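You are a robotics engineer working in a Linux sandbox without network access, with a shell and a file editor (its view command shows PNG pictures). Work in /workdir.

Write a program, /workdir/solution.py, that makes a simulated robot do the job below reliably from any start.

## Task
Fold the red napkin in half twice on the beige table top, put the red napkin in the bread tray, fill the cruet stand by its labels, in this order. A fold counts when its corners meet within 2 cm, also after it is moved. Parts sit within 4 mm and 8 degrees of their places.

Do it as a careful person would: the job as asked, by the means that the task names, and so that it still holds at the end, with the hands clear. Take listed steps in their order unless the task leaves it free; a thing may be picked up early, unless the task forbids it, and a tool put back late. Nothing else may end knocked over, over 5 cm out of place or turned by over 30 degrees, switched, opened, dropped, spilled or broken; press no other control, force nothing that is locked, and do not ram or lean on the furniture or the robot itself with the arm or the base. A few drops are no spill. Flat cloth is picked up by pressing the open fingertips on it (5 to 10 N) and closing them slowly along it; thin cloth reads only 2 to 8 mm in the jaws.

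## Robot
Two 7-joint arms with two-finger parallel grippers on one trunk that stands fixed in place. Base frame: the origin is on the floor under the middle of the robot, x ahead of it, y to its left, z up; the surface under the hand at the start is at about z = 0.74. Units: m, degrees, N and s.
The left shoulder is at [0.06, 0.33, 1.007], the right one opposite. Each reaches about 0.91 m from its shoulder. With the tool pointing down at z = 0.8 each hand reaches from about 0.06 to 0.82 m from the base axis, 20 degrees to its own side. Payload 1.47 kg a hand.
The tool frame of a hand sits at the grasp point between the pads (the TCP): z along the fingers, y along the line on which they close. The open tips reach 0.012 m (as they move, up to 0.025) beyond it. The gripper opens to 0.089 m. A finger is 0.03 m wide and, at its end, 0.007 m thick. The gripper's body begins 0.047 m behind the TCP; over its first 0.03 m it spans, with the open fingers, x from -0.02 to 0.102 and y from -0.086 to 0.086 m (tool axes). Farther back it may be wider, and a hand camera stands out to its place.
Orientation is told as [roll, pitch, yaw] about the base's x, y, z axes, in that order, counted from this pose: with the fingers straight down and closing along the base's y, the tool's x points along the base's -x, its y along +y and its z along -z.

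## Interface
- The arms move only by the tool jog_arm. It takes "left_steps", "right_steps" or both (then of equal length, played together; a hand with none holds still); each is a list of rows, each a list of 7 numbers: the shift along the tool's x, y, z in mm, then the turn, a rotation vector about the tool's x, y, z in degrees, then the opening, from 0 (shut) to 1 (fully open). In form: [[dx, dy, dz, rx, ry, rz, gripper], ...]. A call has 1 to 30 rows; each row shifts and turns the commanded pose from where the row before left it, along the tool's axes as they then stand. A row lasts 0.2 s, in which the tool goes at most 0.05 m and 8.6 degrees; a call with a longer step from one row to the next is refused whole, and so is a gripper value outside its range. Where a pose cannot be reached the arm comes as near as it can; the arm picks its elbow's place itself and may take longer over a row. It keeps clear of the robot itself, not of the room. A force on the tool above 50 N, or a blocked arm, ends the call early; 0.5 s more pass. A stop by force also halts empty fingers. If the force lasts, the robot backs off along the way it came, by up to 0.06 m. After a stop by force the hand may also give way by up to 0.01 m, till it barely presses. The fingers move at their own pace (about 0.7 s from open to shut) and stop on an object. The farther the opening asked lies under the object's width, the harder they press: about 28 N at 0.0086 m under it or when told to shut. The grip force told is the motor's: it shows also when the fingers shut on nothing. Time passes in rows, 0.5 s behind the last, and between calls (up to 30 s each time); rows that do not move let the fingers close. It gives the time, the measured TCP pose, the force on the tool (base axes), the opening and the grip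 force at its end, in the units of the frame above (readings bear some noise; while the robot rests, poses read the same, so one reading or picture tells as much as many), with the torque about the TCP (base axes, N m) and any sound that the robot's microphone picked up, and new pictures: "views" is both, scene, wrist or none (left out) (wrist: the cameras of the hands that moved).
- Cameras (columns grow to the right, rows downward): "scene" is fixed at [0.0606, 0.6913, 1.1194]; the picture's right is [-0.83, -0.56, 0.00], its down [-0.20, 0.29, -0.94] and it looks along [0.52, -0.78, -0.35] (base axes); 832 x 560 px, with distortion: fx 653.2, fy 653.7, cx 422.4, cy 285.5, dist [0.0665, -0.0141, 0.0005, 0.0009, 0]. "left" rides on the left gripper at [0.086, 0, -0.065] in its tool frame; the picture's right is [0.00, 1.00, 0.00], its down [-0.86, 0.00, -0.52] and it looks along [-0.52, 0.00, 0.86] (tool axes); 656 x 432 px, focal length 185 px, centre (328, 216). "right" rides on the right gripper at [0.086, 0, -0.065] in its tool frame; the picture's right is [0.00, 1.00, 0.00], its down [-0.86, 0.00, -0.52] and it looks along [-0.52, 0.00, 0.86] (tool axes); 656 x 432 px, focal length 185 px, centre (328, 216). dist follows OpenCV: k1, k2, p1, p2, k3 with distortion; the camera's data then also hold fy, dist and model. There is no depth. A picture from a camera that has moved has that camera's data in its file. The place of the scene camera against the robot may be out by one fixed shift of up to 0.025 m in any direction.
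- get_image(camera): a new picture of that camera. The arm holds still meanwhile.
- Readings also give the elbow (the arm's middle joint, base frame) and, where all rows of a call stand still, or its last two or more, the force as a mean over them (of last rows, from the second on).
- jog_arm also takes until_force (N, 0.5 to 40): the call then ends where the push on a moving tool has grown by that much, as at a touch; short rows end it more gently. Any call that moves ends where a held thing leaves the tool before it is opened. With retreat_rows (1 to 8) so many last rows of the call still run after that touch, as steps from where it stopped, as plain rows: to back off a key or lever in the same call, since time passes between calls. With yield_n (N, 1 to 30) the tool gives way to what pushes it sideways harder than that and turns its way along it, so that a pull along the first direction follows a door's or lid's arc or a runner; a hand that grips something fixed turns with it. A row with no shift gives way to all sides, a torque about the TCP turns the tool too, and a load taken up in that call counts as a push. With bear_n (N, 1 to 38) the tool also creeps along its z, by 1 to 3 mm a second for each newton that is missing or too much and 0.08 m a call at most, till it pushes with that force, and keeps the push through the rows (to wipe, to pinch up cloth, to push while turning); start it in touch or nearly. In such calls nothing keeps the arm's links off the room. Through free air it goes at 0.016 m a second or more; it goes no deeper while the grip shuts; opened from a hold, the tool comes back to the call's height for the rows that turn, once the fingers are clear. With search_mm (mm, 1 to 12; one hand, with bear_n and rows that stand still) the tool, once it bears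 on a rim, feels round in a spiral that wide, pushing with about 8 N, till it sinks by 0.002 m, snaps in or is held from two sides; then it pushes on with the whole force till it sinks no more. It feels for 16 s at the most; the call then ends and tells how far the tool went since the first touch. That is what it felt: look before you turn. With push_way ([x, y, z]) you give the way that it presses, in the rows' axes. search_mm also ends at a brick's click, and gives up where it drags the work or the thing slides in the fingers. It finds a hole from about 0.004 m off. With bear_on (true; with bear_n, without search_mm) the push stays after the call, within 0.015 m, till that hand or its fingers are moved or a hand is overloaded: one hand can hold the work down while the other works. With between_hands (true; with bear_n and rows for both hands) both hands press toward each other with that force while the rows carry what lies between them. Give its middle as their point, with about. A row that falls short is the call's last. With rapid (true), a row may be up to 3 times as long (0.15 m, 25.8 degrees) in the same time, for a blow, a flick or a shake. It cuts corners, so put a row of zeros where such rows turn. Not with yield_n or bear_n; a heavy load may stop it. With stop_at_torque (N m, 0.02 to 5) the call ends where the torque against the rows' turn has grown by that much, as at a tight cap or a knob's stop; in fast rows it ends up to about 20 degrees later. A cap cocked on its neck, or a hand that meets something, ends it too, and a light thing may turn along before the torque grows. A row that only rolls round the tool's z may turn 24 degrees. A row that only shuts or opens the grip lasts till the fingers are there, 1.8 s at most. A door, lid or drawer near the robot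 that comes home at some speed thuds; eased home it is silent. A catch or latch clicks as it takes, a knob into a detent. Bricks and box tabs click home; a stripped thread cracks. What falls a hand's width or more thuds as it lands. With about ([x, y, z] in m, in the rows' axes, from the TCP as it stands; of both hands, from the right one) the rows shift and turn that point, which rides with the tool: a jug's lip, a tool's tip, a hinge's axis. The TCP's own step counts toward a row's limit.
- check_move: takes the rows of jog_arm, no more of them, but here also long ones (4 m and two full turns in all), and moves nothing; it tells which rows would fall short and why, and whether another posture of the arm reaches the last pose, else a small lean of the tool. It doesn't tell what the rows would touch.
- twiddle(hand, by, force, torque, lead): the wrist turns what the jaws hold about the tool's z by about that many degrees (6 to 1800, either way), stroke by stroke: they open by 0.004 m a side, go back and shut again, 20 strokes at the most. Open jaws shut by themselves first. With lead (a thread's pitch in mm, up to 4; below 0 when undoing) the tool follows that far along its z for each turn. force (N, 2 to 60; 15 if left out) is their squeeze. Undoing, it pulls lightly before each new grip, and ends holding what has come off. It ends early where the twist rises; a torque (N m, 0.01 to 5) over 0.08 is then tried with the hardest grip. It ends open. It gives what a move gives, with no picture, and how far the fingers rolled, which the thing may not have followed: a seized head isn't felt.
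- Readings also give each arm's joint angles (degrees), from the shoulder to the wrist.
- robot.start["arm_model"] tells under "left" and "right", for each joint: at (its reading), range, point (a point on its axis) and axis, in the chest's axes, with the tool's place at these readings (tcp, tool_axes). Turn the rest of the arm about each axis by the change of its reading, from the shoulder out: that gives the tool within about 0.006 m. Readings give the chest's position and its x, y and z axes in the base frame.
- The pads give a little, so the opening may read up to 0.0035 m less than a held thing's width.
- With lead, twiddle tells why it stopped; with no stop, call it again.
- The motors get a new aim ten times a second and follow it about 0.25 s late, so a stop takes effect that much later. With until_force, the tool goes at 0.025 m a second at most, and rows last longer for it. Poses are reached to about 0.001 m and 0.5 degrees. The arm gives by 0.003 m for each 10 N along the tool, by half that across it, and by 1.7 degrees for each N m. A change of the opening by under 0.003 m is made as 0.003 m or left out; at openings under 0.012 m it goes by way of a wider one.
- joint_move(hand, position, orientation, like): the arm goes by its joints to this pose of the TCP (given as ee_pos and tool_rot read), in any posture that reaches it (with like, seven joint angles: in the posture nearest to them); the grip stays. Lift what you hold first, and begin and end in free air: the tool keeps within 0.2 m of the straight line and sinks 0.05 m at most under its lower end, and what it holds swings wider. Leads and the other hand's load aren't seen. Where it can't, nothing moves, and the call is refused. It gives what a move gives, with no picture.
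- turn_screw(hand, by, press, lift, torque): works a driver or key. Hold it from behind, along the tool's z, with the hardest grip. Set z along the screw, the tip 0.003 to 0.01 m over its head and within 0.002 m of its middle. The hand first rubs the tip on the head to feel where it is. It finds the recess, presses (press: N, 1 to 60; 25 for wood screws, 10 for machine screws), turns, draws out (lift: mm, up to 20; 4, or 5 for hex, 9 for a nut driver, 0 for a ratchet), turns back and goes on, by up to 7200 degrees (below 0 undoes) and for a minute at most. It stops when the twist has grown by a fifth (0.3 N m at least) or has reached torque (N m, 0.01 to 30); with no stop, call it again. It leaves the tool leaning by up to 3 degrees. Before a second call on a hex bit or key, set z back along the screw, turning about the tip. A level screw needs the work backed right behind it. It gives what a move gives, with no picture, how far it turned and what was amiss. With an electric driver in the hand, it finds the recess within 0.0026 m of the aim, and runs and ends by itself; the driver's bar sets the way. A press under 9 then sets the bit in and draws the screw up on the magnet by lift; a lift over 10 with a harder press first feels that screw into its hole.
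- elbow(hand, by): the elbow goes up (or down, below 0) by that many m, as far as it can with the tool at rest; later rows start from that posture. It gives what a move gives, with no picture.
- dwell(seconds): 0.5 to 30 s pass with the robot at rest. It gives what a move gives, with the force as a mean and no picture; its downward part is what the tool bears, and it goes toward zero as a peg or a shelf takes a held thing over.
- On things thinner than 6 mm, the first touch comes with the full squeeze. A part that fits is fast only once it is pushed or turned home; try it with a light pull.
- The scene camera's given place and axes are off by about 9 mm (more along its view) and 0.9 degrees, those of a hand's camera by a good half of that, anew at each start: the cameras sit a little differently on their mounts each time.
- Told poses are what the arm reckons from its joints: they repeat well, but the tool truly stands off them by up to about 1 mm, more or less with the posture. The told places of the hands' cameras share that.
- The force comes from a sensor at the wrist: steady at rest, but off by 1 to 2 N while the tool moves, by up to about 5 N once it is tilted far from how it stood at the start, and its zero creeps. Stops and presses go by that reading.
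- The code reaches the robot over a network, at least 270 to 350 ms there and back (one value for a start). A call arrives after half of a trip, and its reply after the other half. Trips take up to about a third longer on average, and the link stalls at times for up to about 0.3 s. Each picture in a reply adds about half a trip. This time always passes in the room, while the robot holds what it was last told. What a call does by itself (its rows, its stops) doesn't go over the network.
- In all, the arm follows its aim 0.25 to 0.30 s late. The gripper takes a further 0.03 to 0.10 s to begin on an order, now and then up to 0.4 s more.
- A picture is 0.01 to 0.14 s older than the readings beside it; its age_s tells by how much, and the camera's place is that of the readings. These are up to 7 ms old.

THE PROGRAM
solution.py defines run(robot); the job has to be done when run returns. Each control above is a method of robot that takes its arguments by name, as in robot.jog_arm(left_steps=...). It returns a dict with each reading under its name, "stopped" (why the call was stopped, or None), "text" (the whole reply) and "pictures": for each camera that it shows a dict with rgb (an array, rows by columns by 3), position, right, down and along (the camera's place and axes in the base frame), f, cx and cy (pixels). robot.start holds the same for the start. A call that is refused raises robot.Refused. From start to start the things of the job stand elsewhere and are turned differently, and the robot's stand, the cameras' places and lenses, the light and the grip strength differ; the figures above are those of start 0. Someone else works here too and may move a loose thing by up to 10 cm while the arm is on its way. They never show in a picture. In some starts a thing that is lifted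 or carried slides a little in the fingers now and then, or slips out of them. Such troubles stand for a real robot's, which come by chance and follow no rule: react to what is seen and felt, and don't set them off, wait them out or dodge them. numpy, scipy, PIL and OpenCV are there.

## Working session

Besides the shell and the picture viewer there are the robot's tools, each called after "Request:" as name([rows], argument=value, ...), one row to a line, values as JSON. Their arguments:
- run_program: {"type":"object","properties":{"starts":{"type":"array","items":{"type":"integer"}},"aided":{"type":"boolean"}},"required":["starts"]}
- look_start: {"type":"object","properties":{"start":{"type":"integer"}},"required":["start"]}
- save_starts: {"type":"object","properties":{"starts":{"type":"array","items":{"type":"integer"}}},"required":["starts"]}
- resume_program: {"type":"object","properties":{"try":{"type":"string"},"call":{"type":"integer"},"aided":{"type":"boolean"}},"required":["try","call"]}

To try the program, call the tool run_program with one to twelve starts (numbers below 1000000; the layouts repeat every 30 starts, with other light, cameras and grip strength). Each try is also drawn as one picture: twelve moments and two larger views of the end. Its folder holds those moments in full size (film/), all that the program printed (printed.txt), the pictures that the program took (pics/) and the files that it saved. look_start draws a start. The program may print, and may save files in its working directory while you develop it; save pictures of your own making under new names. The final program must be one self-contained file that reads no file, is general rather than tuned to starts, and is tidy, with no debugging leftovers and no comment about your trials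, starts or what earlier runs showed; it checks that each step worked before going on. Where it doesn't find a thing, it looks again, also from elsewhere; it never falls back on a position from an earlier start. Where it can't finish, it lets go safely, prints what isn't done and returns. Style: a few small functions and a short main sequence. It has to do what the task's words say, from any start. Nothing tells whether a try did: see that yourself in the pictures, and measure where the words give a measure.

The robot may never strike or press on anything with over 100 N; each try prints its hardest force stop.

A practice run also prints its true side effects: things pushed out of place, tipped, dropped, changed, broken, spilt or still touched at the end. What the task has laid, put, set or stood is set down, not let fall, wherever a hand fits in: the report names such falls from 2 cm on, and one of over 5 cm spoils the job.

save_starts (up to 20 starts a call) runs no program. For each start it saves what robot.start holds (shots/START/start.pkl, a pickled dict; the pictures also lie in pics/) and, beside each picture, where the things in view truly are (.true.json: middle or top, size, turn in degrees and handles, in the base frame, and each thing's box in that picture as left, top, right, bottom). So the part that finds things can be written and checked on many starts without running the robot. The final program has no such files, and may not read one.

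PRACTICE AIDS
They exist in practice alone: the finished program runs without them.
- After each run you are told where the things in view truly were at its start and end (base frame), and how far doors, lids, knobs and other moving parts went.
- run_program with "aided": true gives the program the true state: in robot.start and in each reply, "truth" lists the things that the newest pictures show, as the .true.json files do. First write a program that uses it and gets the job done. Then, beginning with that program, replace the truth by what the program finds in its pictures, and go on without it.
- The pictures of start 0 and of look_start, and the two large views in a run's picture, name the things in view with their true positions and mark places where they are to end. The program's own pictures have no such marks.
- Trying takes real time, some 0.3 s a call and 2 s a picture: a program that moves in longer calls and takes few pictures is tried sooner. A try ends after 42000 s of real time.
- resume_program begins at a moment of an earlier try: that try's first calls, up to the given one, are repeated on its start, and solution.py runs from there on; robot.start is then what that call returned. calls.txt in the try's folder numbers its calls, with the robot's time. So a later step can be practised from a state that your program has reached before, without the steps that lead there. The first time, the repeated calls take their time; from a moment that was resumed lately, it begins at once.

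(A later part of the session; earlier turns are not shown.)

```bash
cd /workdir && sed -n 268,386p src/f_cloth.py; cat src/g_main.py; cat w/x11.py; cat src/dev.py
```

```text
    rig.move({"left": dict(opening=OPEN)})
    spots = scene.tray[:2] + grid(*[np.linspace(-0.045, 0.045, 7)] * 2) @ heading(scene.tray[2] + vec(0, 90))
    view = rig.look("left")
    red = view.sample(redness(view), at_height(spots[:, None] + 0.02 * heading(vec(0, 90, 180, 270)), TABLE_Z + 0.01)) > 0.25
    if not red.any():
        raise Failed("the napkin is not in sight")
    spot = spots[(red.sum(1) + spots @ towards - 0.3 * norm(spots - scene.tray[:2])).argmax()]
    draw_out(rig, scene, rig.arms["left"].in_reach(vec(spot, PINCH_Z + 0.012, scene.tray[2], 0, 0)), 0.33)


def recover(rig, scene):
    """See the napkin on the table; if it lies in the tray, take it out first."""
    for _ in range(4):
        try:
            napkin = look_at_napkin(rig, scene.spread)
            if (distance_to(at_height(napkin.outline, TABLE_Z), [tray_box(scene.tray)]) > 0).mean() > 0.3:
                return napkin
        except Failed:
            pass
        take_out(rig, scene)
    raise Failed("the napkin cannot be got out of the tray")


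def smooth(rig, scene, napkin):
    """Stroke crumpled corners flat, outwards; tells whether there were any."""
    (square, lacking), stroked = napkin.square(), False
    for corner, missing in zip(square, lacking):
        out = unit(corner - square.mean(0))
        hand, start = HANDS[int(out[1] < 0)], corner - max(0.06, 2 * missing + 0.02) * out
        arm = rig.arms[hand]
        pose = arm.in_reach(vec(start, PINCH_Z, wrap(bearing(out) + 90, bearing(start - arm.shoulder[:2]), 180), 0, 0))
        if BLUNT < missing < 0.04 and room_to_pinch(scene, pose, 0.055 * out):
            log('SMOOTH', hand, round(missing, 3), pose.round(2))
            if touch_down(rig, {hand: pose}, 0.004):
                let_go(rig, [hand], out, 0.075)
            rig.move({hand: dict(to=lookouts(rig, scene.spread)[hand], opening=OPEN)})
            stroked = True
    return stroked


def sound_hem(rig, scene, napkin, picky):
    """The ends of a hem that is fit for the first fold, or None; if picky, all four corners have to be whole."""
    limit = BLUNT * slack(rig)
    if napkin.area < 0.9 or (picky and list(napkin.square())[1].max() > 1.1 * limit):
        return None
    for side in (3, 1, 0):
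        ends = napkin.corners()[[side, side - 3]]
        if napkin.flaws()[side] < limit and all(room_to_pinch(scene, pose) for pose in hem_holds(rig, ends)[0].values()):
            return ends
    return None


def spread(rig, scene, facing, picky):
    """Work the napkin open until it lies flat; returns the ends of a hem to fold it by.

    If it is folded, facing is the way that its top layer's free edge faces.
    """
    free_side, best, flawed, misses = 0, 0, 0, 0
    for _ in range(40):
        released = np.array([rig.pose(hand)[:2] for hand in HANDS])
        napkin = recover(rig, scene)
        ends = sound_hem(rig, scene, napkin, picky and flawed < 4)
        if ends is None and napkin.area > 0.85 and (picky or flawed) and smooth(rig, scene, napkin):
            napkin = look_at_napkin(rig, scene.spread)
            ends = sound_hem(rig, scene, napkin, picky and flawed < 4)
        if ends is not None:
            return ends
        stuck, best = napkin.area < min(best + 0.03, 0.8), max(best, napkin.area)
        flawed += napkin.area > 0.85

        def liking(pair):
            again = all(norm(released - choices[0][0]).min() < 0.045 for choices in pair[1])
            return pair[0] + 0.08 * stuck * CHANCE.normal() - 0.3 * (again and napkin.area < 0.8)

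        pairs = sorted(lifting_pairs(napkin, free_side, flawed % 3 == 0), key=liking, reverse=True)
        if facing is not None:
            ends = [(napkin.outline @ (facing + side * left_of(facing))).argmax() for side in (-1, 1)]
            pairs, facing = [(0, *hem_spots(napkin, *ends, 1, 0.04))] + pairs, None
        plan = next(((*plan, inward) for _, choices, inward in pairs if (plan := plan_pinches(rig, scene, choices))), None)
        face = -1 if napkin.area > 0.9 and flawed % 4 == 3 else 1
        side = shake_out(rig, scene, *plan, face) if plan and misses < 2 else fetch(rig, scene, napkin)
        free_side, misses = (side, 0) if side else (free_side, misses + 1)
    raise Failed("the napkin does not lie flat")


# ---------------------------------------------------------------- folding the napkin

FOLD_LINE, FLAP = 25, 0.036
LANDING = [(0.24, 0.14, 3), (0.195, 0.122, 3), (0.1, 0.095, 6), (0.015, 0.022, 6), (0, 0.005, 2)]


def hem_place(table, way):
    """Where the middle of the hems is to lie, facing this way, for the doubled napkin to be on the table and in reach."""
    return table + ((-0.194, min(0.27, 0.343 - table[1])) if way[1] > 0 else (-0.139, np.clip(0.145 - table[1], 0.085, 0.12)))


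def edge_holds(rig, ends, depth, inset, leans=None):
    """Poses, line and holds for the hands near both ends of an edge (given anticlockwise), this deep inside it.

    With leans the hands stand back to back, as they have to at a short edge.
    """
    left, right = sorted(ends, key=lambda end: -end @ (0.2, 1))
    line, holds = wrap(bearing(left - right), 90), {}
    for (hand, arm), end, lean in zip(rig.arms.items(), (left, right), leans or (0, 0)):
        spin = 90 * arm.sign - 90 if leans else hand_spin(arm, end, line, FOLD_LINE - line, end) - line
        holds[hand] = (arm.sign * (norm(left - right) / 2 - inset), spin, lean)
    place = ends.mean(0) + depth * left_of(unit(ends[1] - ends[0]))
    return hold_poses(rig, holds, place, PINCH_Z, line), line, holds


def hem_holds(rig, ends):
    return edge_holds(rig, ends, 0.024, 0.014)


def edge_facing(napkin, way):
    """The ends of the napkin's edge that faces this way, anticlockwise, and the way that it truly faces."""
    ends = np.array([napkin.corner(way + side * left_of(way)) for side in (-1, 1)])
    return ends, -left_of(unit(ends[1] - ends[0]))



# ---------------------------------------------------------------- the job

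CORNER_GAP, PATIENCE = 0.016, 3000


def slack(rig):
    """By what factor the checks on a fold are eased: a little as time goes on, and wholly once patience runs out."""
    return np.interp(rig.reading["time"], (0.5 * PATIENCE, PATIENCE, PATIENCE + 1), (1, 1.3, 20))


def fold_twice(rig, scene, facing):
    """Fold the napkin, and open it again, until its corners meet; returns it and the ways that its open sides face."""
    while rig.reading["time"] < 1.5 * PATIENCE:
        facing = hem_way = first_fold(rig, scene, spread(rig, scene, facing))
        if hem_way is not None and (held := pinch_middle(rig, scene, hem_way, slack(rig))):
            fold, facing = second_fold(rig, scene, *held)
            ways = np.array([facing, left_of(facing) * np.sign(left_of(facing) @ hem_way)])
            rig.move({hand: dict(z=0.95) for hand in HANDS})
            rig.rest("right")
            napkin, gap = even_out(rig, scene, fold + SIDE / 4 * facing, ways, TABLE_Z, CORNER_GAP)
            if gap < CORNER_GAP * slack(rig):
                return napkin, ways
            gather(rig, scene.spread)
    raise Failed("the napkin's corners do not meet")


def fold_into_tray(rig, scene):
    """Fold the napkin and lay it in the tray; it is taken out and folded anew if its corners part on the way."""
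    facing = None
    gather(rig, scene.spread)
    while True:
        napkin, ways = fold_twice(rig, scene, facing)
        laid = put_in_tray(rig, scene, napkin, ways[0])
        ways = ways @ turned((scene.tray[2] + 90 - bearing(ways[0])) * UP)[:2, :2].T
        facing = None if laid else ways[0]
        if not laid:
            gather(rig, scene.spread)
        elif (gap := even_out(rig, scene, scene.tray[:2], ways, TABLE_Z + 0.004, CORNER_GAP)[1]) < CORNER_GAP * slack(rig):
            return gap
        else:
            take_out(rig, scene, ways)


def stand_clear(rig):
    """Set down whatever the hands hold, open them and raise them."""
    for hand in HANDS:
        if rig.opening[hand] == 0:
            rig.move({hand: dict(z=PINCH_Z + 0.005)}, until_force=3)
        if rig.pose(hand)[2] < 1 or rig.opening[hand] == 0:
            rig.move({hand: [dict(opening=max(LOOSE, rig.width(hand)), rows=4), dict(z=1.0)]})


def run(robot):
    rig, left = Rig(robot), ["fold the napkin and put it in the tray", "fill the cruet stand"]
    try:
        find_bearings(rig)
        gap = fold_into_tray(rig, make_room(rig, survey(rig)))
        if gap > 0.02:
            print(f"Not done well: the napkin's corners seem to lie {100 * gap:.1f} cm apart.")
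        left.pop(0)
        rig.move({"left": dict(z=1.0)})
        fill_stand(rig)
    except (Failed, robot.Refused) as reason:
        print(f"Not done: {'; '.join(left)} ({reason}).")
    stand_clear(rig)
CAP=4700
def spread_mm(): c=np.array(TRUTH['red napkin']['own_corners']); return 1000*norm(c[:,None]-c).max()
def f1_mm(): c=np.array(TRUTH['red napkin']['own_corners'])[LAB]; return 1000*max(norm(c[0]-c[1]),norm(c[2]-c[3]))
def timecap(extra=0):
    if time.time()-_t0>CAP+extra: raise Failed('wall cap')
def seen(rig,sc,middle,ways,floor,tag):
    napkin,corners=inspect(rig,sc,middle,ways,floor); gap=norm(corners[:,None]-corners).max()
    log('GAP',round(1000*gap),((corners-corners[-1])@ways.T*1000).round().tolist(),round(napkin.area,3)); state(tag,ways)
    rig.move({'left':dict(z=.88)}); return napkin
def cycle(rig,sc,facing,picky):
    ends=spread(rig,sc,facing,picky); timecap(-300)
    hem,sound=first_fold(rig,sc,ends)
    if hem is None: log('F1 abort'); return None,True
    k=START+(c:=CNT.get('c',0)); CNT['c']=c+1
    VAR.update(iron=k%3!=0,taut=k%2); log('F2 start',VAR,'sound',sound)
    state('f1',np.array([heading(wrap(bearing(hem)+90,0,180)),hem]))
    if f1_mm()>60: return hem,False
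    if VAR['iron'] or f1_mm()>18: iron_first_fold(rig,sc,hem)
    if f1_mm()>26: return hem,False
    held=pinch_middle(rig,sc,hem)
    if held is None: log('F2 abort'); return hem,False
    fold,op=second_fold(rig,sc,*held); middle=fold+.08*op
    ways=np.array([op,left_of(op)*np.sign(left_of(op)@hem)])
    rig.move({h:dict(z=.92) for h in HANDS}); rig.rest('right')
    napkin=seen(rig,sc,middle,ways,TABLE_Z,'seen')
    if spread_mm()>70: gather(rig,sc.spread); return op,False
    for depth in (.014,.08): iron_across(rig,sc,napkin,ways[1],.055*ways[0],depth,TABLE_Z); state('ironB')
    napkin=seen(rig,sc,middle,ways,TABLE_Z,'seen'); timecap()
    if spread_mm()>40: gather(rig,sc.spread); return op,False
    WAYS[0]=ways=ways@turned((sc.tray[2]+90-bearing(ways[0]))*UP)[:2,:2].T
    if not put_in_tray(rig,sc,napkin,op): gather(rig,sc.spread); return ways[0],False
    floor=TABLE_Z+.004; napkin=seen(rig,sc,sc.tray[:2],ways,floor,'tray')
    for way,aside,depth,tag in ((0,-.05,.014,'tA2'),(0,.05,.014,'tA1'),(1,.05,.014,'tB1'),(0,.05,.075,'tA3')):
        iron_across(rig,sc,napkin,ways[way],aside*ways[1-way],depth,floor); state(tag)
    seen(rig,sc,sc.tray[:2],ways,floor,'tray'); log('TRAY',round(spread_mm()),'t',rig.reading['time']); timecap(-900)
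    take_out(rig,sc,ways.sum(0)); return None,False
def run(robot):
    global WALL
    rig=devrig(robot); spy=rig.robot; WALL=CAP-450
    try:
        spy.tag='cal'; find_bearings(rig)
        sc=make_room(rig,survey(rig)); log('ROOM t',rig.reading['time']); gather(rig,sc.spread); st=None,False
        for j in range(30): st=cycle(rig,sc,*st)
    except Exception: log(traceback.format_exc())


# ================================================================ DEV
import os, re, pickle, time, traceback
np.set_printoptions(precision=3, suppress=True, linewidth=170)
START = int(re.findall(r'start(\d+)', os.getcwd())[-1]) if 'start' in os.getcwd() else -1
TRUTH = {}
_log = open('log.txt', 'a') if START >= 0 else None
_t0 = time.time()
def log(*a):
    if _log: _log.write(' '.join(map(str, a)) + '\n'); _log.flush()
class Spy:
    def __init__(s, robot):
        s.r = robot; s.start = robot.start; s.Refused = robot.Refused; s.n = 0; s.calls = 0; s.last = robot.start; s.tag = ''; s.take(robot.start); s.rig = None
    def take(s, o):
        tr = o.get('truth')
        if tr:
            for t in (tr['things'] if isinstance(tr, dict) else tr): TRUTH[t['name']] = t
        if 'left_ee_pos' in o: s.last = o
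    def __getattr__(s, name):
        def f(**kw):
            s.calls += 1
            try: o = getattr(s.r, name)(**kw)
            except s.Refused as e:
                log('REFUSED', name, str(e)[:200]); raise
            s.take(o)
            if o.get('stopped'): log(f'  #{s.calls} t{o.get("time")} STOP', o['stopped'][:90])
            if name != 'get_image':
                m = re.findall(r'(?:sound|heard|thud|click)[^\n]*', o.get('text', ''))
                if m: log(f'  #{s.calls} SOUND', m)
            for h, p in (o.get('pictures') or {}).items():
                pickle.dump(dict(pic=p, truth=dict(TRUTH), last={k: v for k, v in s.last.items() if k not in ('pictures', 'arm_model')},
                                 shift=s.rig.mounts.get(h) if s.rig else None), open(f'shot_{s.calls:03d}_{h}_{s.tag}.pkl', 'wb'))
            return o
        return f
def say(rig, hand, tag=''):
    o = rig.reading
    log(f"#{rig.robot.calls} t{o['time']} wall{time.time()-_t0:.0f} {tag} {hand}", rig.pose(hand), 'q', rig.joints(hand).round(), 'F', o[hand + '_wrist_force'], 'w', o[hand + '_grip_width'])
def devrig(robot):
    spy = Spy(robot); rig = Rig(spy); spy.rig = rig; return rig
def nap(tag=''):
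    n = TRUTH.get('red napkin')
    if n:
        c = np.array(n['own_corners']); d = np.sort([norm(a - b) for a, b in itertools.combinations(c, 2)])
        log('  NAP', tag, n['own_corners'], 'top', n['top_z'], 'mm', (1000 * d).round().astype(int))
def peek(rig, tag, *cams):
    rig.robot.tag = tag
    for c in cams: rig.picture(c)
    for h in HANDS: say(rig, h, tag)
    if cams: nap(tag)
ROUNDS = 20
TRY = int(re.findall(r'runs/(\d+)', os.getcwd())[-1]) if 'runs' in os.getcwd() else 0
NM = dict(salt='salt cellar', pepper='pepper pot', oil='oil cruet', vinegar='vinegar cruet', herbs='herb shaker')
def err(n, p):
    t = TRUTH.get(NM.get(n, 'cruet stand'))
    return f"err {((vec(p)[:2] - t['centre'][:2]) * 1000).round(1)} tilt {t['tilt']} z {t['foot_top_z']}" if t else ''
def compare(sc):
    if TRUTH: log('  cmp', ' '.join(f"{n}:{1000 * norm(sc.cruets[n][:2] - TRUTH[NM[n]]['centre'][:2]):.0f}" if n in sc.cruets else n + ':MISSING' for n in NM if NM[n] in TRUTH), [n for n in NM if TRUTH.get(NM[n], {}).get('tilt', 0) > 10])
VAR = {}; WALL = 1e9; LAB = [0, 1, 2, 3]; WAYS = [np.eye(2)]; CNT = dict(r=0)
_look = look_at_napkin
def look_at_napkin(rig, middle):
    tag = str(CNT['r']); CNT['r'] += 1
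    rig.robot.tag = 'look' + tag; n = _look(rig, middle)
    log('ROUND', tag, 'call', rig.robot.calls, 'area', round(n.area, 3), side_lengths(n.corners()), list(n.square())[1], 't', rig.reading['time'], 'wall', round(time.time() - _t0)); nap()
    if time.time() - _t0 > WALL and not .46 < n.area < .54 and not .21 < n.area < .3: raise Failed('wall cap')
    return n
_fc = free_corners
def free_corners(rig, place, way):
    r = _fc(rig, place, way)
    if 'red napkin' in TRUTH and abs(way[1]) > .7:
        c = np.array(TRUTH['red napkin']['own_corners']); o = np.argsort(c[:, 2]); T, B = (sorted(p, key=lambda i: c[i, 0]) for p in (o[2:], o[:2]))
        LAB[:] = [T[1], B[1], B[0], T[0]]; log('LAB', list(map(int, LAB)))
    return r
def state(tag, ways=None, *more):
    if 'red napkin' not in TRUTH: return
    if ways is not None: WAYS[0] = ways
    c = np.array(TRUTH['red napkin']['own_corners'])[LAB]
    M = np.block([[WAYS[0].T, np.zeros((2, 1))], [0, 0, 1]]) * 1000; n = TRUTH['red napkin']
    log('ST', tag, round(1000 * norm(c[:, None] - c).max()), repr((c @ M).round().tolist()), 'top', round(1000 * n['top_z'] - 740), 'Q', repr((np.array(n['corners']) @ M).round().tolist()), *more)
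```

```bash
cd /workdir && cat src/a_base.py src/b_rig.py
```

```text
"""Fold the napkin in half twice, lay it in the bread tray, then fill the cruet stand.

Lengths are in metres and angles in degrees, in the base frame. A hand's pose is
(x, y, z, spin, lean_x, lean_y): spin is the bearing of the camera side of the hand, and
lean is how far the fingers point towards +x and +y instead of straight down.
"""
import itertools
from collections import namedtuple

import cv2
import numpy as np
from scipy.ndimage import gaussian_filter1d, map_coordinates, maximum_filter1d, minimum_filter1d
from scipy.optimize import least_squares, linear_sum_assignment
from scipy.spatial.transform import Rotation

HANDS = ("left", "right")
TABLE_Z = 0.74
OPEN, FINGERTIP = 0.0887, 0.024
UP, DOWN = np.array([0.0, 0.0, 1.0]), np.diag([-1.0, 1.0, -1.0])


class Failed(Exception):
    """A step could not be finished."""


# ---------------------------------------------------------------- geometry

def vec(*parts):
    return np.hstack(parts).astype(float)


def norm(v):
    return np.linalg.norm(v, axis=-1)


def unit(v):
    return v / np.maximum(norm(v), 1e-9)[..., None]


def heading(angle):
    return np.stack([np.cos(np.radians(angle)), np.sin(np.radians(angle))], -1)


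def bearing(v):
    return np.degrees(np.arctan2(v[..., 1], v[..., 0]))


def left_of(v):
    return np.stack([-v[..., 1], v[..., 0]], -1)


def wrap(angle, middle=0, period=360):
    return (angle - middle + period / 2) % period + middle - period / 2


def grid(*ranges):
    return np.stack(np.meshgrid(*ranges, indexing="ij"), -1).reshape(-1, len(ranges))


def at_height(places, z):
    return np.concatenate([places[..., :2], np.full(places.shape[:-1] + (1,), z)], -1)


def turned(rotvec):
    return Rotation.from_rotvec(np.reshape(rotvec, (-1, 3)), degrees=True).as_matrix().reshape(np.shape(rotvec) + (3,))


def tool_axes(pose):
    """The tool's x, y and z as columns, for one pose or many."""
    spin, lean_x, lean_y = np.moveaxis(pose[..., 3:6], -1, 0)
    return (turned(np.stack([lean_y, -lean_x, 0 * spin], -1))
            @ turned(np.stack([0 * spin, 0 * spin, spin + 180], -1)) @ DOWN)


def box(centre, half, rotvec=(0, 0, 0), rounding=0.0):
    return vec(centre), vec(half), turned(rotvec), rounding


def distance_to(points, boxes):
    """Signed distance from each point to the nearest box."""
    nearest = np.full(points.shape[:-1], 1.0)
    for centre, half, axes, rounding in boxes:
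        out = np.abs((points - centre) @ axes) - half
        nearest = np.minimum(nearest, norm(np.maximum(out, 0)) + np.minimum(out.max(-1), 0) - rounding)
    return nearest


def room_for(centres, radii, boxes):
    """Least distance from a set of balls to the boxes."""
    return (distance_to(centres, boxes) - radii).min(-1)


# ---------------------------------------------------------------- kinematics

FOLDED = vec(30, -45, 0, 90, 0, 135, 90)


class Arm:
    """Kinematics and bulk of one arm; every method works on many postures at once."""

    def __init__(self, start, hand):
        model, chest = start["arm_model"][hand], vec(start["chest position"])
        self.sign = 1 if hand == "left" else -1
        self.points, self.axes = np.array(model["point"]) + chest, unit(np.array(model["axis"]))
        self.tcp, self.tool = model["tcp"] + chest, np.array(model["tool_axes"]).T
        self.zero, self.limits = vec(model["at"]), np.array(model["range"]) + [6, -6]
        self.shoulder = self.points[0]

    def forward(self, joints):
        """TCP, tool axes, and the point and axis of each joint."""
        rot, shift = np.tile(np.eye(3), (len(joints), 1, 1)), np.zeros((len(joints), 3))
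        points, axes = [], []
        for point, axis, angle in zip(self.points, self.axes, (joints - self.zero).T):
            points.append(rot @ point + shift)
            axes.append(rot @ axis)
            rot = rot @ turned(np.outer(angle, axis))
            shift = points[-1] - rot @ point
        return rot @ self.tcp + shift, rot @ self.tool, np.stack(points, 1), np.stack(axes, 1)

    def inverse(self, poses, swing):
        """Joint angles with the third one held at swing, and whether they reach the poses."""
        outward, goal = bearing(poses[:, :2] - self.shoulder[:2]), tool_axes(poses)
        joints = np.tile(vec(0, 15, 0, 95, 0, 60, 0), (len(poses), 1))
        joints[:, 2] = swing
        joints[:, 0] = -self.sign * outward - 0.7 * joints[:, 2]
        joints[:, 6] = self.sign * (poses[:, 3] - outward)
        for _ in range(25):
            tcp, tool, points, axes = self.forward(joints)
            error = np.c_[poses[:, :3] - tcp, 0.3 * Rotation.from_matrix(goal @ tool.mT).as_rotvec()]
            slopes = np.concatenate([np.cross(axes, tcp[:, None] - points), 0.3 * axes], 2)
            slopes[:, 2] = 0
            step = np.degrees(slopes @ np.linalg.solve(slopes.mT @ slopes + 2e-4 * np.eye(6), error[..., None]))[..., 0]
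            joints = np.clip(joints + step / np.maximum(1, norm(step) / 30)[:, None], *self.limits.T)
        return joints, (norm(error) < 0.001) & (joints[:, 3] > 30) & (joints[:, 5] > 8)

    def in_reach(self, pose):
        """The pose with the least further lean about the fingertips that the arm needs; low down, both tips stay level."""
        angles, radial = vec(0, 8, -8, 15, -15, 22, -22, 30, -30, 38, -38, 45, -45), unit(pose[:2] - self.shoulder[:2])
        leans = np.concatenate([np.outer(angles[:7 if pose[2] < 0.79 else 0], heading(pose[3])), np.outer(angles, radial)])
        poses = pose + np.c_[np.zeros((len(leans), 4)), leans]
        tools = tool_axes(poses)
        poses[:, :3] += 0.015 * np.abs(tools[:, 2:, 0]) * UP - FINGERTIP * (tools[..., 2] + UP)
        return poses[self.inverse(poses, 0)[1].argmax()]

    def balls(self, joints, opening=OPEN):
        """Centres and radii of balls that cover the arm, with a margin, and its hand."""
        tcp, tool, points, axes = self.forward(joints)
        elbow, wrist = points[:, 3], points[:, 5]
        knee = wrist - axes[:, 4] * ((wrist - elbow) * axes[:, 4]).sum(1, keepdims=True)
        spine = np.stack([elbow, knee, 0.7 * knee + 0.3 * wrist, 0.4 * knee + 0.6 * wrist, wrist], 1)
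        links = np.concatenate([spine, spine - 0.08 * axes[:, [3, 3, 3, 5, 5]], points[:, 6:]], 1)
        hand, radii = hand_balls(tcp, tool, opening)
        return np.concatenate([links, hand], 1), np.r_[np.full(links.shape[1], 0.066), radii]

    def clearance(self, joints, opening, boxes):
        return room_for(*self.balls(joints, opening), boxes)

    def route(self, start, goal, boxes):
        """Postures that lead to goal: straight there, or by way of others where that gives more room."""
        stops = np.array([start, goal, np.r_[goal[:6], start[6]], np.r_[start[:6], goal[6]]]
                         + [vec(base, *FOLDED[1:]) for base in (start[0], FOLDED[0])]
                         + [vec(40, -15, 0, 120, 0, 75, roll) for roll in (start[6], goal[6])])
        legs = np.linspace(stops[:, None] + 0 * stops, stops + 0 * stops[:, None], 12)
        lack = np.maximum(0.02 - self.clearance(legs.reshape(-1, 7), OPEN, boxes), 0).reshape(legs.shape[:3])
        cost = 1 + np.abs(legs[-1] - legs[0]).max(-1) / 90 + 10 * lack.sum(0) + 300 * np.maximum(np.diff(lack, axis=0), 0).sum(0)
        ways = [(0, *between, 1) for count in range(3) for between in itertools.permutations(range(2, len(stops)), count)]
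        return stops[list(min(ways, key=lambda way: cost[way[:-1], way[1:]].sum())[1:])]


def hand_balls(tcp, tool, opening):
    """Centres and radii of balls that cover a hand with its camera."""
    finger = [(x, side * (opening / 2 + y), z, r) for x in (-0.011, 0.011) for side in (-1, 1)
              for y, z, r in ((0.004, 0.02, 0.005), (0.004, 0.005, 0.005), (0.018, -0.018, 0.011),
                              (0.025, -0.035, 0.012), (0.03, -0.052, 0.012))]
    body = [(0, y, z, 0.04) for y in (-0.022, 0.022) for z in (-0.105, -0.14)]
    balls = np.array(finger + body + [(0.086, 0, -0.07, 0.03), (0.06, 0, -0.11, 0.02)])
    return tcp[..., None, :] + balls[:, :3] @ tool.mT, balls[:, 3]


def furniture(table):
    """Keep-out zones round the table's middle: the cabinet, its handle, the mixer and the leaflet."""
    middle = vec(table, TABLE_Z)
    return [box(middle + (0.25, -0.895, 0), (0.5, 0.5, 2)), box(middle + (-0.28, -0.92, 0), (0.04, 0.5, 0.52)),
            box(middle + (-0.1, 0.75, 0), (0.25, 0.3, 0.2)),
            box(middle + (0.235, 0.035, 0.124), (0.17, 0.285, 0.01), (0, -54, 0))]


# ---------------------------------------------------------------- cameras

class View:
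    """One picture of a hand's camera, put right by how the camera sits on its mount (mm and degrees, picture axes)."""

    def __init__(self, picture, mount=np.zeros(6)):
        axes = np.c_[picture["right"], picture["down"], picture["along"]]
        self.position, self.axes = picture["position"] + axes @ mount[:3] / 1000, axes @ turned(mount[3:])
        self.focal, self.middle = picture["f"], vec(picture["cx"], picture["cy"]) - 0.5
        self.rgb = picture["rgb"].astype(np.float32)
        self.clear = np.ones(self.rgb.shape[:2], np.float32)
        self.tones = cv2.GaussianBlur(np.log(self.rgb + 20), (0, 0), 0.6)
        self.warmth = self.tones[..., 0] - self.tones[..., 2]
        down, right = np.gradient(self.tones, axis=(0, 1))
        self.slopes = np.stack([(right * right).sum(2), (right * down).sum(2), (down * down).sum(2)], -1)

    def hide_fingers(self, tcp, tool, width):
        """Mark the pixels that the fingers, and anything between them, may cover."""
        tip, half = 0.012 if width > 0.085 else 0.026, width / 2
        finger = np.array([(0.017, 0, 0), (0.017, 0.011, 0), (0.017, 0.014, -0.025), (0.02, 0.04, -0.036),
                           (0.02, 0.05, -0.055), (-0.017, 0, -0.055), (-0.017, -0.001, 0)]) + (0, half, tip)
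        shapes = [self.project(tcp + finger * (1, side, 1) @ tool.T).astype(np.int32) for side in (-1, 1)]
        for shape in shapes if width > 0.045 else [np.concatenate(shapes)]:
            cv2.fillConvexPoly(self.clear, cv2.convexHull(shape), 0)
        self.clear[shapes[0][4, 1]:] = 0
        return self

    def balance(self, table):
        """Measure colours against the table top's, as (brightness, red less green, green less blue)."""
        points = at_height(table + grid(np.arange(-0.35, 0.12, 0.01), np.arange(-0.35, 0.35, 0.01)), TABLE_Z)
        colours = self.tones @ np.float32([[1 / 3, 1, 0], [1 / 3, -1, 1], [1 / 3, 0, -1]])
        self.colours = colours - np.median(self.sample(colours, points)[self.sees(points)], 0)
        return self

    def project(self, points):
        rays = (points - self.position) @ self.axes
        return self.middle + self.focal * rays[..., :2] / np.maximum(rays[..., 2:], 1e-3)

    def sample(self, image, points):
        """An image derived from the picture, read at these points; 0 outside it."""
        pixels = self.project(points).astype(np.float32).reshape(-1, 1, 2)
        parts = [cv2.remap(image, pixels[i:i + 30000], None, cv2.INTER_LINEAR) for i in range(0, len(pixels), 30000)]
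        return np.concatenate(parts).reshape(points.shape[:-1] + image.shape[2:])

    def sees(self, points):
        return self.sample(self.clear, points) > 0.99


# Stretches of an open finger's outline as its camera sees it (tool axes, mm).
FINGER_OUTLINE = np.array([[(15, 50.2, 10.1), (15, 48, 10.1)], [(10, 44.5, 10), (-10, 44.5, 10)],
                           [(-15, 44.9, 7), (-15, 44.9, -16)], [(15, 53.1, -18), (15, 52.7, -6)],
                           [(15, 52.1, 2), (15, 52, 9)]]) / 1000


def calibrate(pictures, tcp, tool):
    """How the camera sits on its mount, from where its open fingers show in the pictures."""
    view = View(pictures[-1])
    bright = np.max([p["rgb"].mean(2) for p in pictures], 0)
    lines = tcp + np.stack([FINGER_OUTLINE, FINGER_OUTLINE[:, ::-1] * (1, -1, 1)]).reshape(-1, 2, 3) @ tool.T
    points = (np.linspace(lines[:, 0], lines[:, 1], 5, axis=1).reshape(-1, 3) - view.position) @ view.axes
    outward = left_of(unit(view.project(lines[:, 1]) - view.project(lines[:, 0]))).repeat(5, 0)

    def pixels(mount):
        rays = (points - mount[..., None, :3] / 1000) @ turned(mount[..., 3:])
        return view.middle + view.focal * rays[..., :2] / rays[..., 2:]

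    def shade(where):
        return np.log(map_coordinates(bright, [where[..., 1], where[..., 0]], order=1) + 10)

    mounts, steps = grid(*[np.arange(-21, 22, 1.5)] * 3, *[[0]] * 3), np.linspace(-3.5, 3.5, 29)
    mount = mounts[(shade(pixels(mounts) + 1.5 * outward) - shade(pixels(mounts) - 1.5 * outward)).sum(1).argmax()]
    for _ in range(5):
        rise = np.maximum(np.diff(shade(pixels(mount)[:, None] + steps[:, None] * outward[:, None])), 0) ** 2 + 1e-9
        edge = pixels(mount) + outward * (rise @ (steps[1:] + steps[:-1]) / 2 / rise.sum(1))[:, None]
        mount = least_squares(lambda guess: np.r_[((pixels(guess) - edge) * outward).sum(1), (4, 2, 1.5) * guess[3:]],
                              mount, loss="soft_l1", f_scale=0.5).x
    return mount


# ---------------------------------------------------------------- motion

class Rig:
    """The robot, its latest readings, and what is known about its cameras and the table's place."""

    def __init__(self, robot):
        self.robot, self.reading = robot, robot.start
        self.arms = {hand: Arm(robot.start, hand) for hand in HANDS}
        self.opening = dict.fromkeys(HANDS, OPEN)
        self.mounts, self.table = dict.fromkeys(HANDS, np.zeros(6)), None

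    def call(self, control, **arguments):
        self.reading = getattr(self.robot, control)(**arguments)
        return self.reading["stopped"]

    def joints(self, hand):
        return vec(self.reading[hand + "_joint angles"])

    def width(self, hand):
        return self.reading[hand + "_grip_width"]

    def tool(self, hand):
        return Rotation.from_euler("xyz", self.reading[hand + "_tool_rot"], degrees=True).as_matrix() @ DOWN

    def pose(self, hand):
        tcp, tool = vec(self.reading[hand + "_ee_pos"]), self.tool(hand)
        lean = np.degrees(np.arccos(min(1, -tool[2, 2]))) * unit(tool[:2, 2])
        spin = bearing(turned([-lean[1], lean[0], 0]) @ tool[:, 0])
        arm = self.arms[hand]
        return vec(tcp, wrap(spin, bearing(tcp - arm.shoulder) + arm.sign * self.joints(hand)[6]), lean)

    def picture(self, hand):
        return self.robot.get_image(camera=hand)["pictures"][hand]

    def look(self, hand):
        view = View(self.picture(hand), self.mounts[hand])
        return view.hide_fingers(self.pose(hand)[:3], self.tool(hand), self.width(hand))

    def move(self, ways, step=0.04, **options):
        """Take each hand along straight lines through its waypoints; returns why it stopped early, if it did.

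        A waypoint may give: to (the pose or its first part), by (a shift), z, spin, lean, opening, rows.
        """
        ways = {hand: way if isinstance(way, list) else [way] for hand, way in ways.items()}
        paths = {hand: [vec(self.pose(hand), self.opening[hand])] for hand in ways}
        for points in itertools.zip_longest(*ways.values(), fillvalue={}):
            goals = [waypoint(path[-1], point) for path, point in zip(paths.values(), points)]
            spans = [goal - path[-1] for path, goal in zip(paths.values(), goals)]
            count = max([p.get("rows", 1) for p in points] + [norm(s[:3]) / step for s in spans]
                        + [(abs(s[3]) + norm(s[4:6])) / 8 for s in spans])
            for path, goal in zip(paths.values(), goals):
                path.extend(np.linspace(path[-1], goal, int(np.ceil(count)) + 1)[1:])
        rows = {hand: as_rows(np.array(path)) for hand, path in paths.items()}
        for first in range(0, len(next(iter(rows.values()))), 30):
            part = {hand: rows[hand][first:first + 30] for hand in rows}
            stopped = self.call("jog_arm", **{hand + "_steps": part[hand] for hand in part}, **options)
            self.opening.update({hand: part[hand][-1][6] * OPEN for hand in part})
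            if stopped:
                return stopped
            slack = 0.03 if "bear_n" in options else 0.012
            if any(norm(self.pose(hand)[:3] - paths[hand][first + len(part[hand])][:3]) > slack for hand in part):
                log('SHORT', [(h, self.pose(h), paths[h][-1]) for h in part])
                return "fell short"
        return None

    def swing(self, hand, joints, halvings=2):
        """Go straight to a posture by the joints, in shorter legs if the robot refuses."""
        tcp, tool = self.arms[hand].forward(joints[None])[:2]
        angles = Rotation.from_matrix(tool[0] @ DOWN).as_euler("xyz", degrees=True)
        try:
            return self.call("joint_move", hand=hand, position=tcp[0].tolist(), orientation=angles.tolist(),
                             like=joints.tolist())
        except self.robot.Refused:
            if not halvings:
                return "refused"
        return self.swing(hand, (self.joints(hand) + joints) / 2, halvings - 1) or self.swing(hand, joints, halvings - 1)

    def go_to(self, hand, joints):
        """Bring a raised hand to a posture, round the furniture and the other arm."""
        other = other_hand(hand)
        centres, radii = self.arms[other].balls(self.joints(other)[None])
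        boxes = [box(centre, (0, 0, 0), rounding=radius) for centre, radius in zip(centres[0], radii) if radius > 0.025]
        if self.table is not None:
            boxes += furniture(self.table) + [box(vec(self.table, TABLE_Z), (0.38, 0.36, 0.1))]
        for _ in range(3):
            if np.abs(joints - self.joints(hand)).max() < 3:
                return
            if not any(self.swing(hand, stop) for stop in self.arms[hand].route(self.joints(hand), joints, boxes)):
                return
            self.move({hand: dict(by=(0, 0.03 * np.sign(0.05 - self.pose(hand)[1]), 0.03))})
        raise Failed(f"the {hand} arm finds no way")

    def travel(self, hand, pose):
        """Go to a pose through free air, with the elbow as square as the furniture allows."""
        arm, swings = self.arms[hand], vec(0, -20, -40)
        joints, reached = arm.inverse(np.tile(arm.in_reach(pose), (3, 1)), swings)
        room = np.minimum(arm.clearance(joints, OPEN, [] if self.table is None else furniture(self.table)), 0.03)
        self.go_to(hand, joints[np.where(reached, room + 1e-4 * swings, -1).argmax()])

    def travel_both(self, poses):
        """Move both hands, first the one whose goal is farther from the other hand."""
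        for hand in sorted(HANDS, key=lambda hand: -norm(poses[hand][:3] - self.pose(other_hand(hand))[:3])):
            self.travel(hand, poses[hand])

    def rest(self, hand):
        """Bring a raised hand to its resting place, out of the other one's way."""
        if hand == "left":
            self.travel(hand, vec(0.28, 0.42, 1.1, 20, 0, 0))
        else:
            self.go_to(hand, FOLDED)


def other_hand(hand):
    return HANDS[hand == "left"]


def waypoint(state, point):
    """The pose and opening that a waypoint asks for, starting from state."""
    state = state.copy()
    for key, first in (("to", 0), ("z", 2), ("spin", 3), ("lean", 4), ("opening", 6)):
        if key in point:
            state[first:first + np.size(point[key])] = point[key]
    state[:3] += point.get("by", 0)
    return state


def as_rows(path):
    tools = tool_axes(path)
    shifts = (np.diff(path[:, :3], axis=0)[:, None] @ tools[:-1])[:, 0]
    turns = Rotation.from_matrix(tools[:-1].mT @ tools[1:]).as_rotvec(degrees=True)
    return np.c_[1000 * shifts, turns, np.clip(path[1:, 6] / OPEN, 0, 1)].tolist()
```

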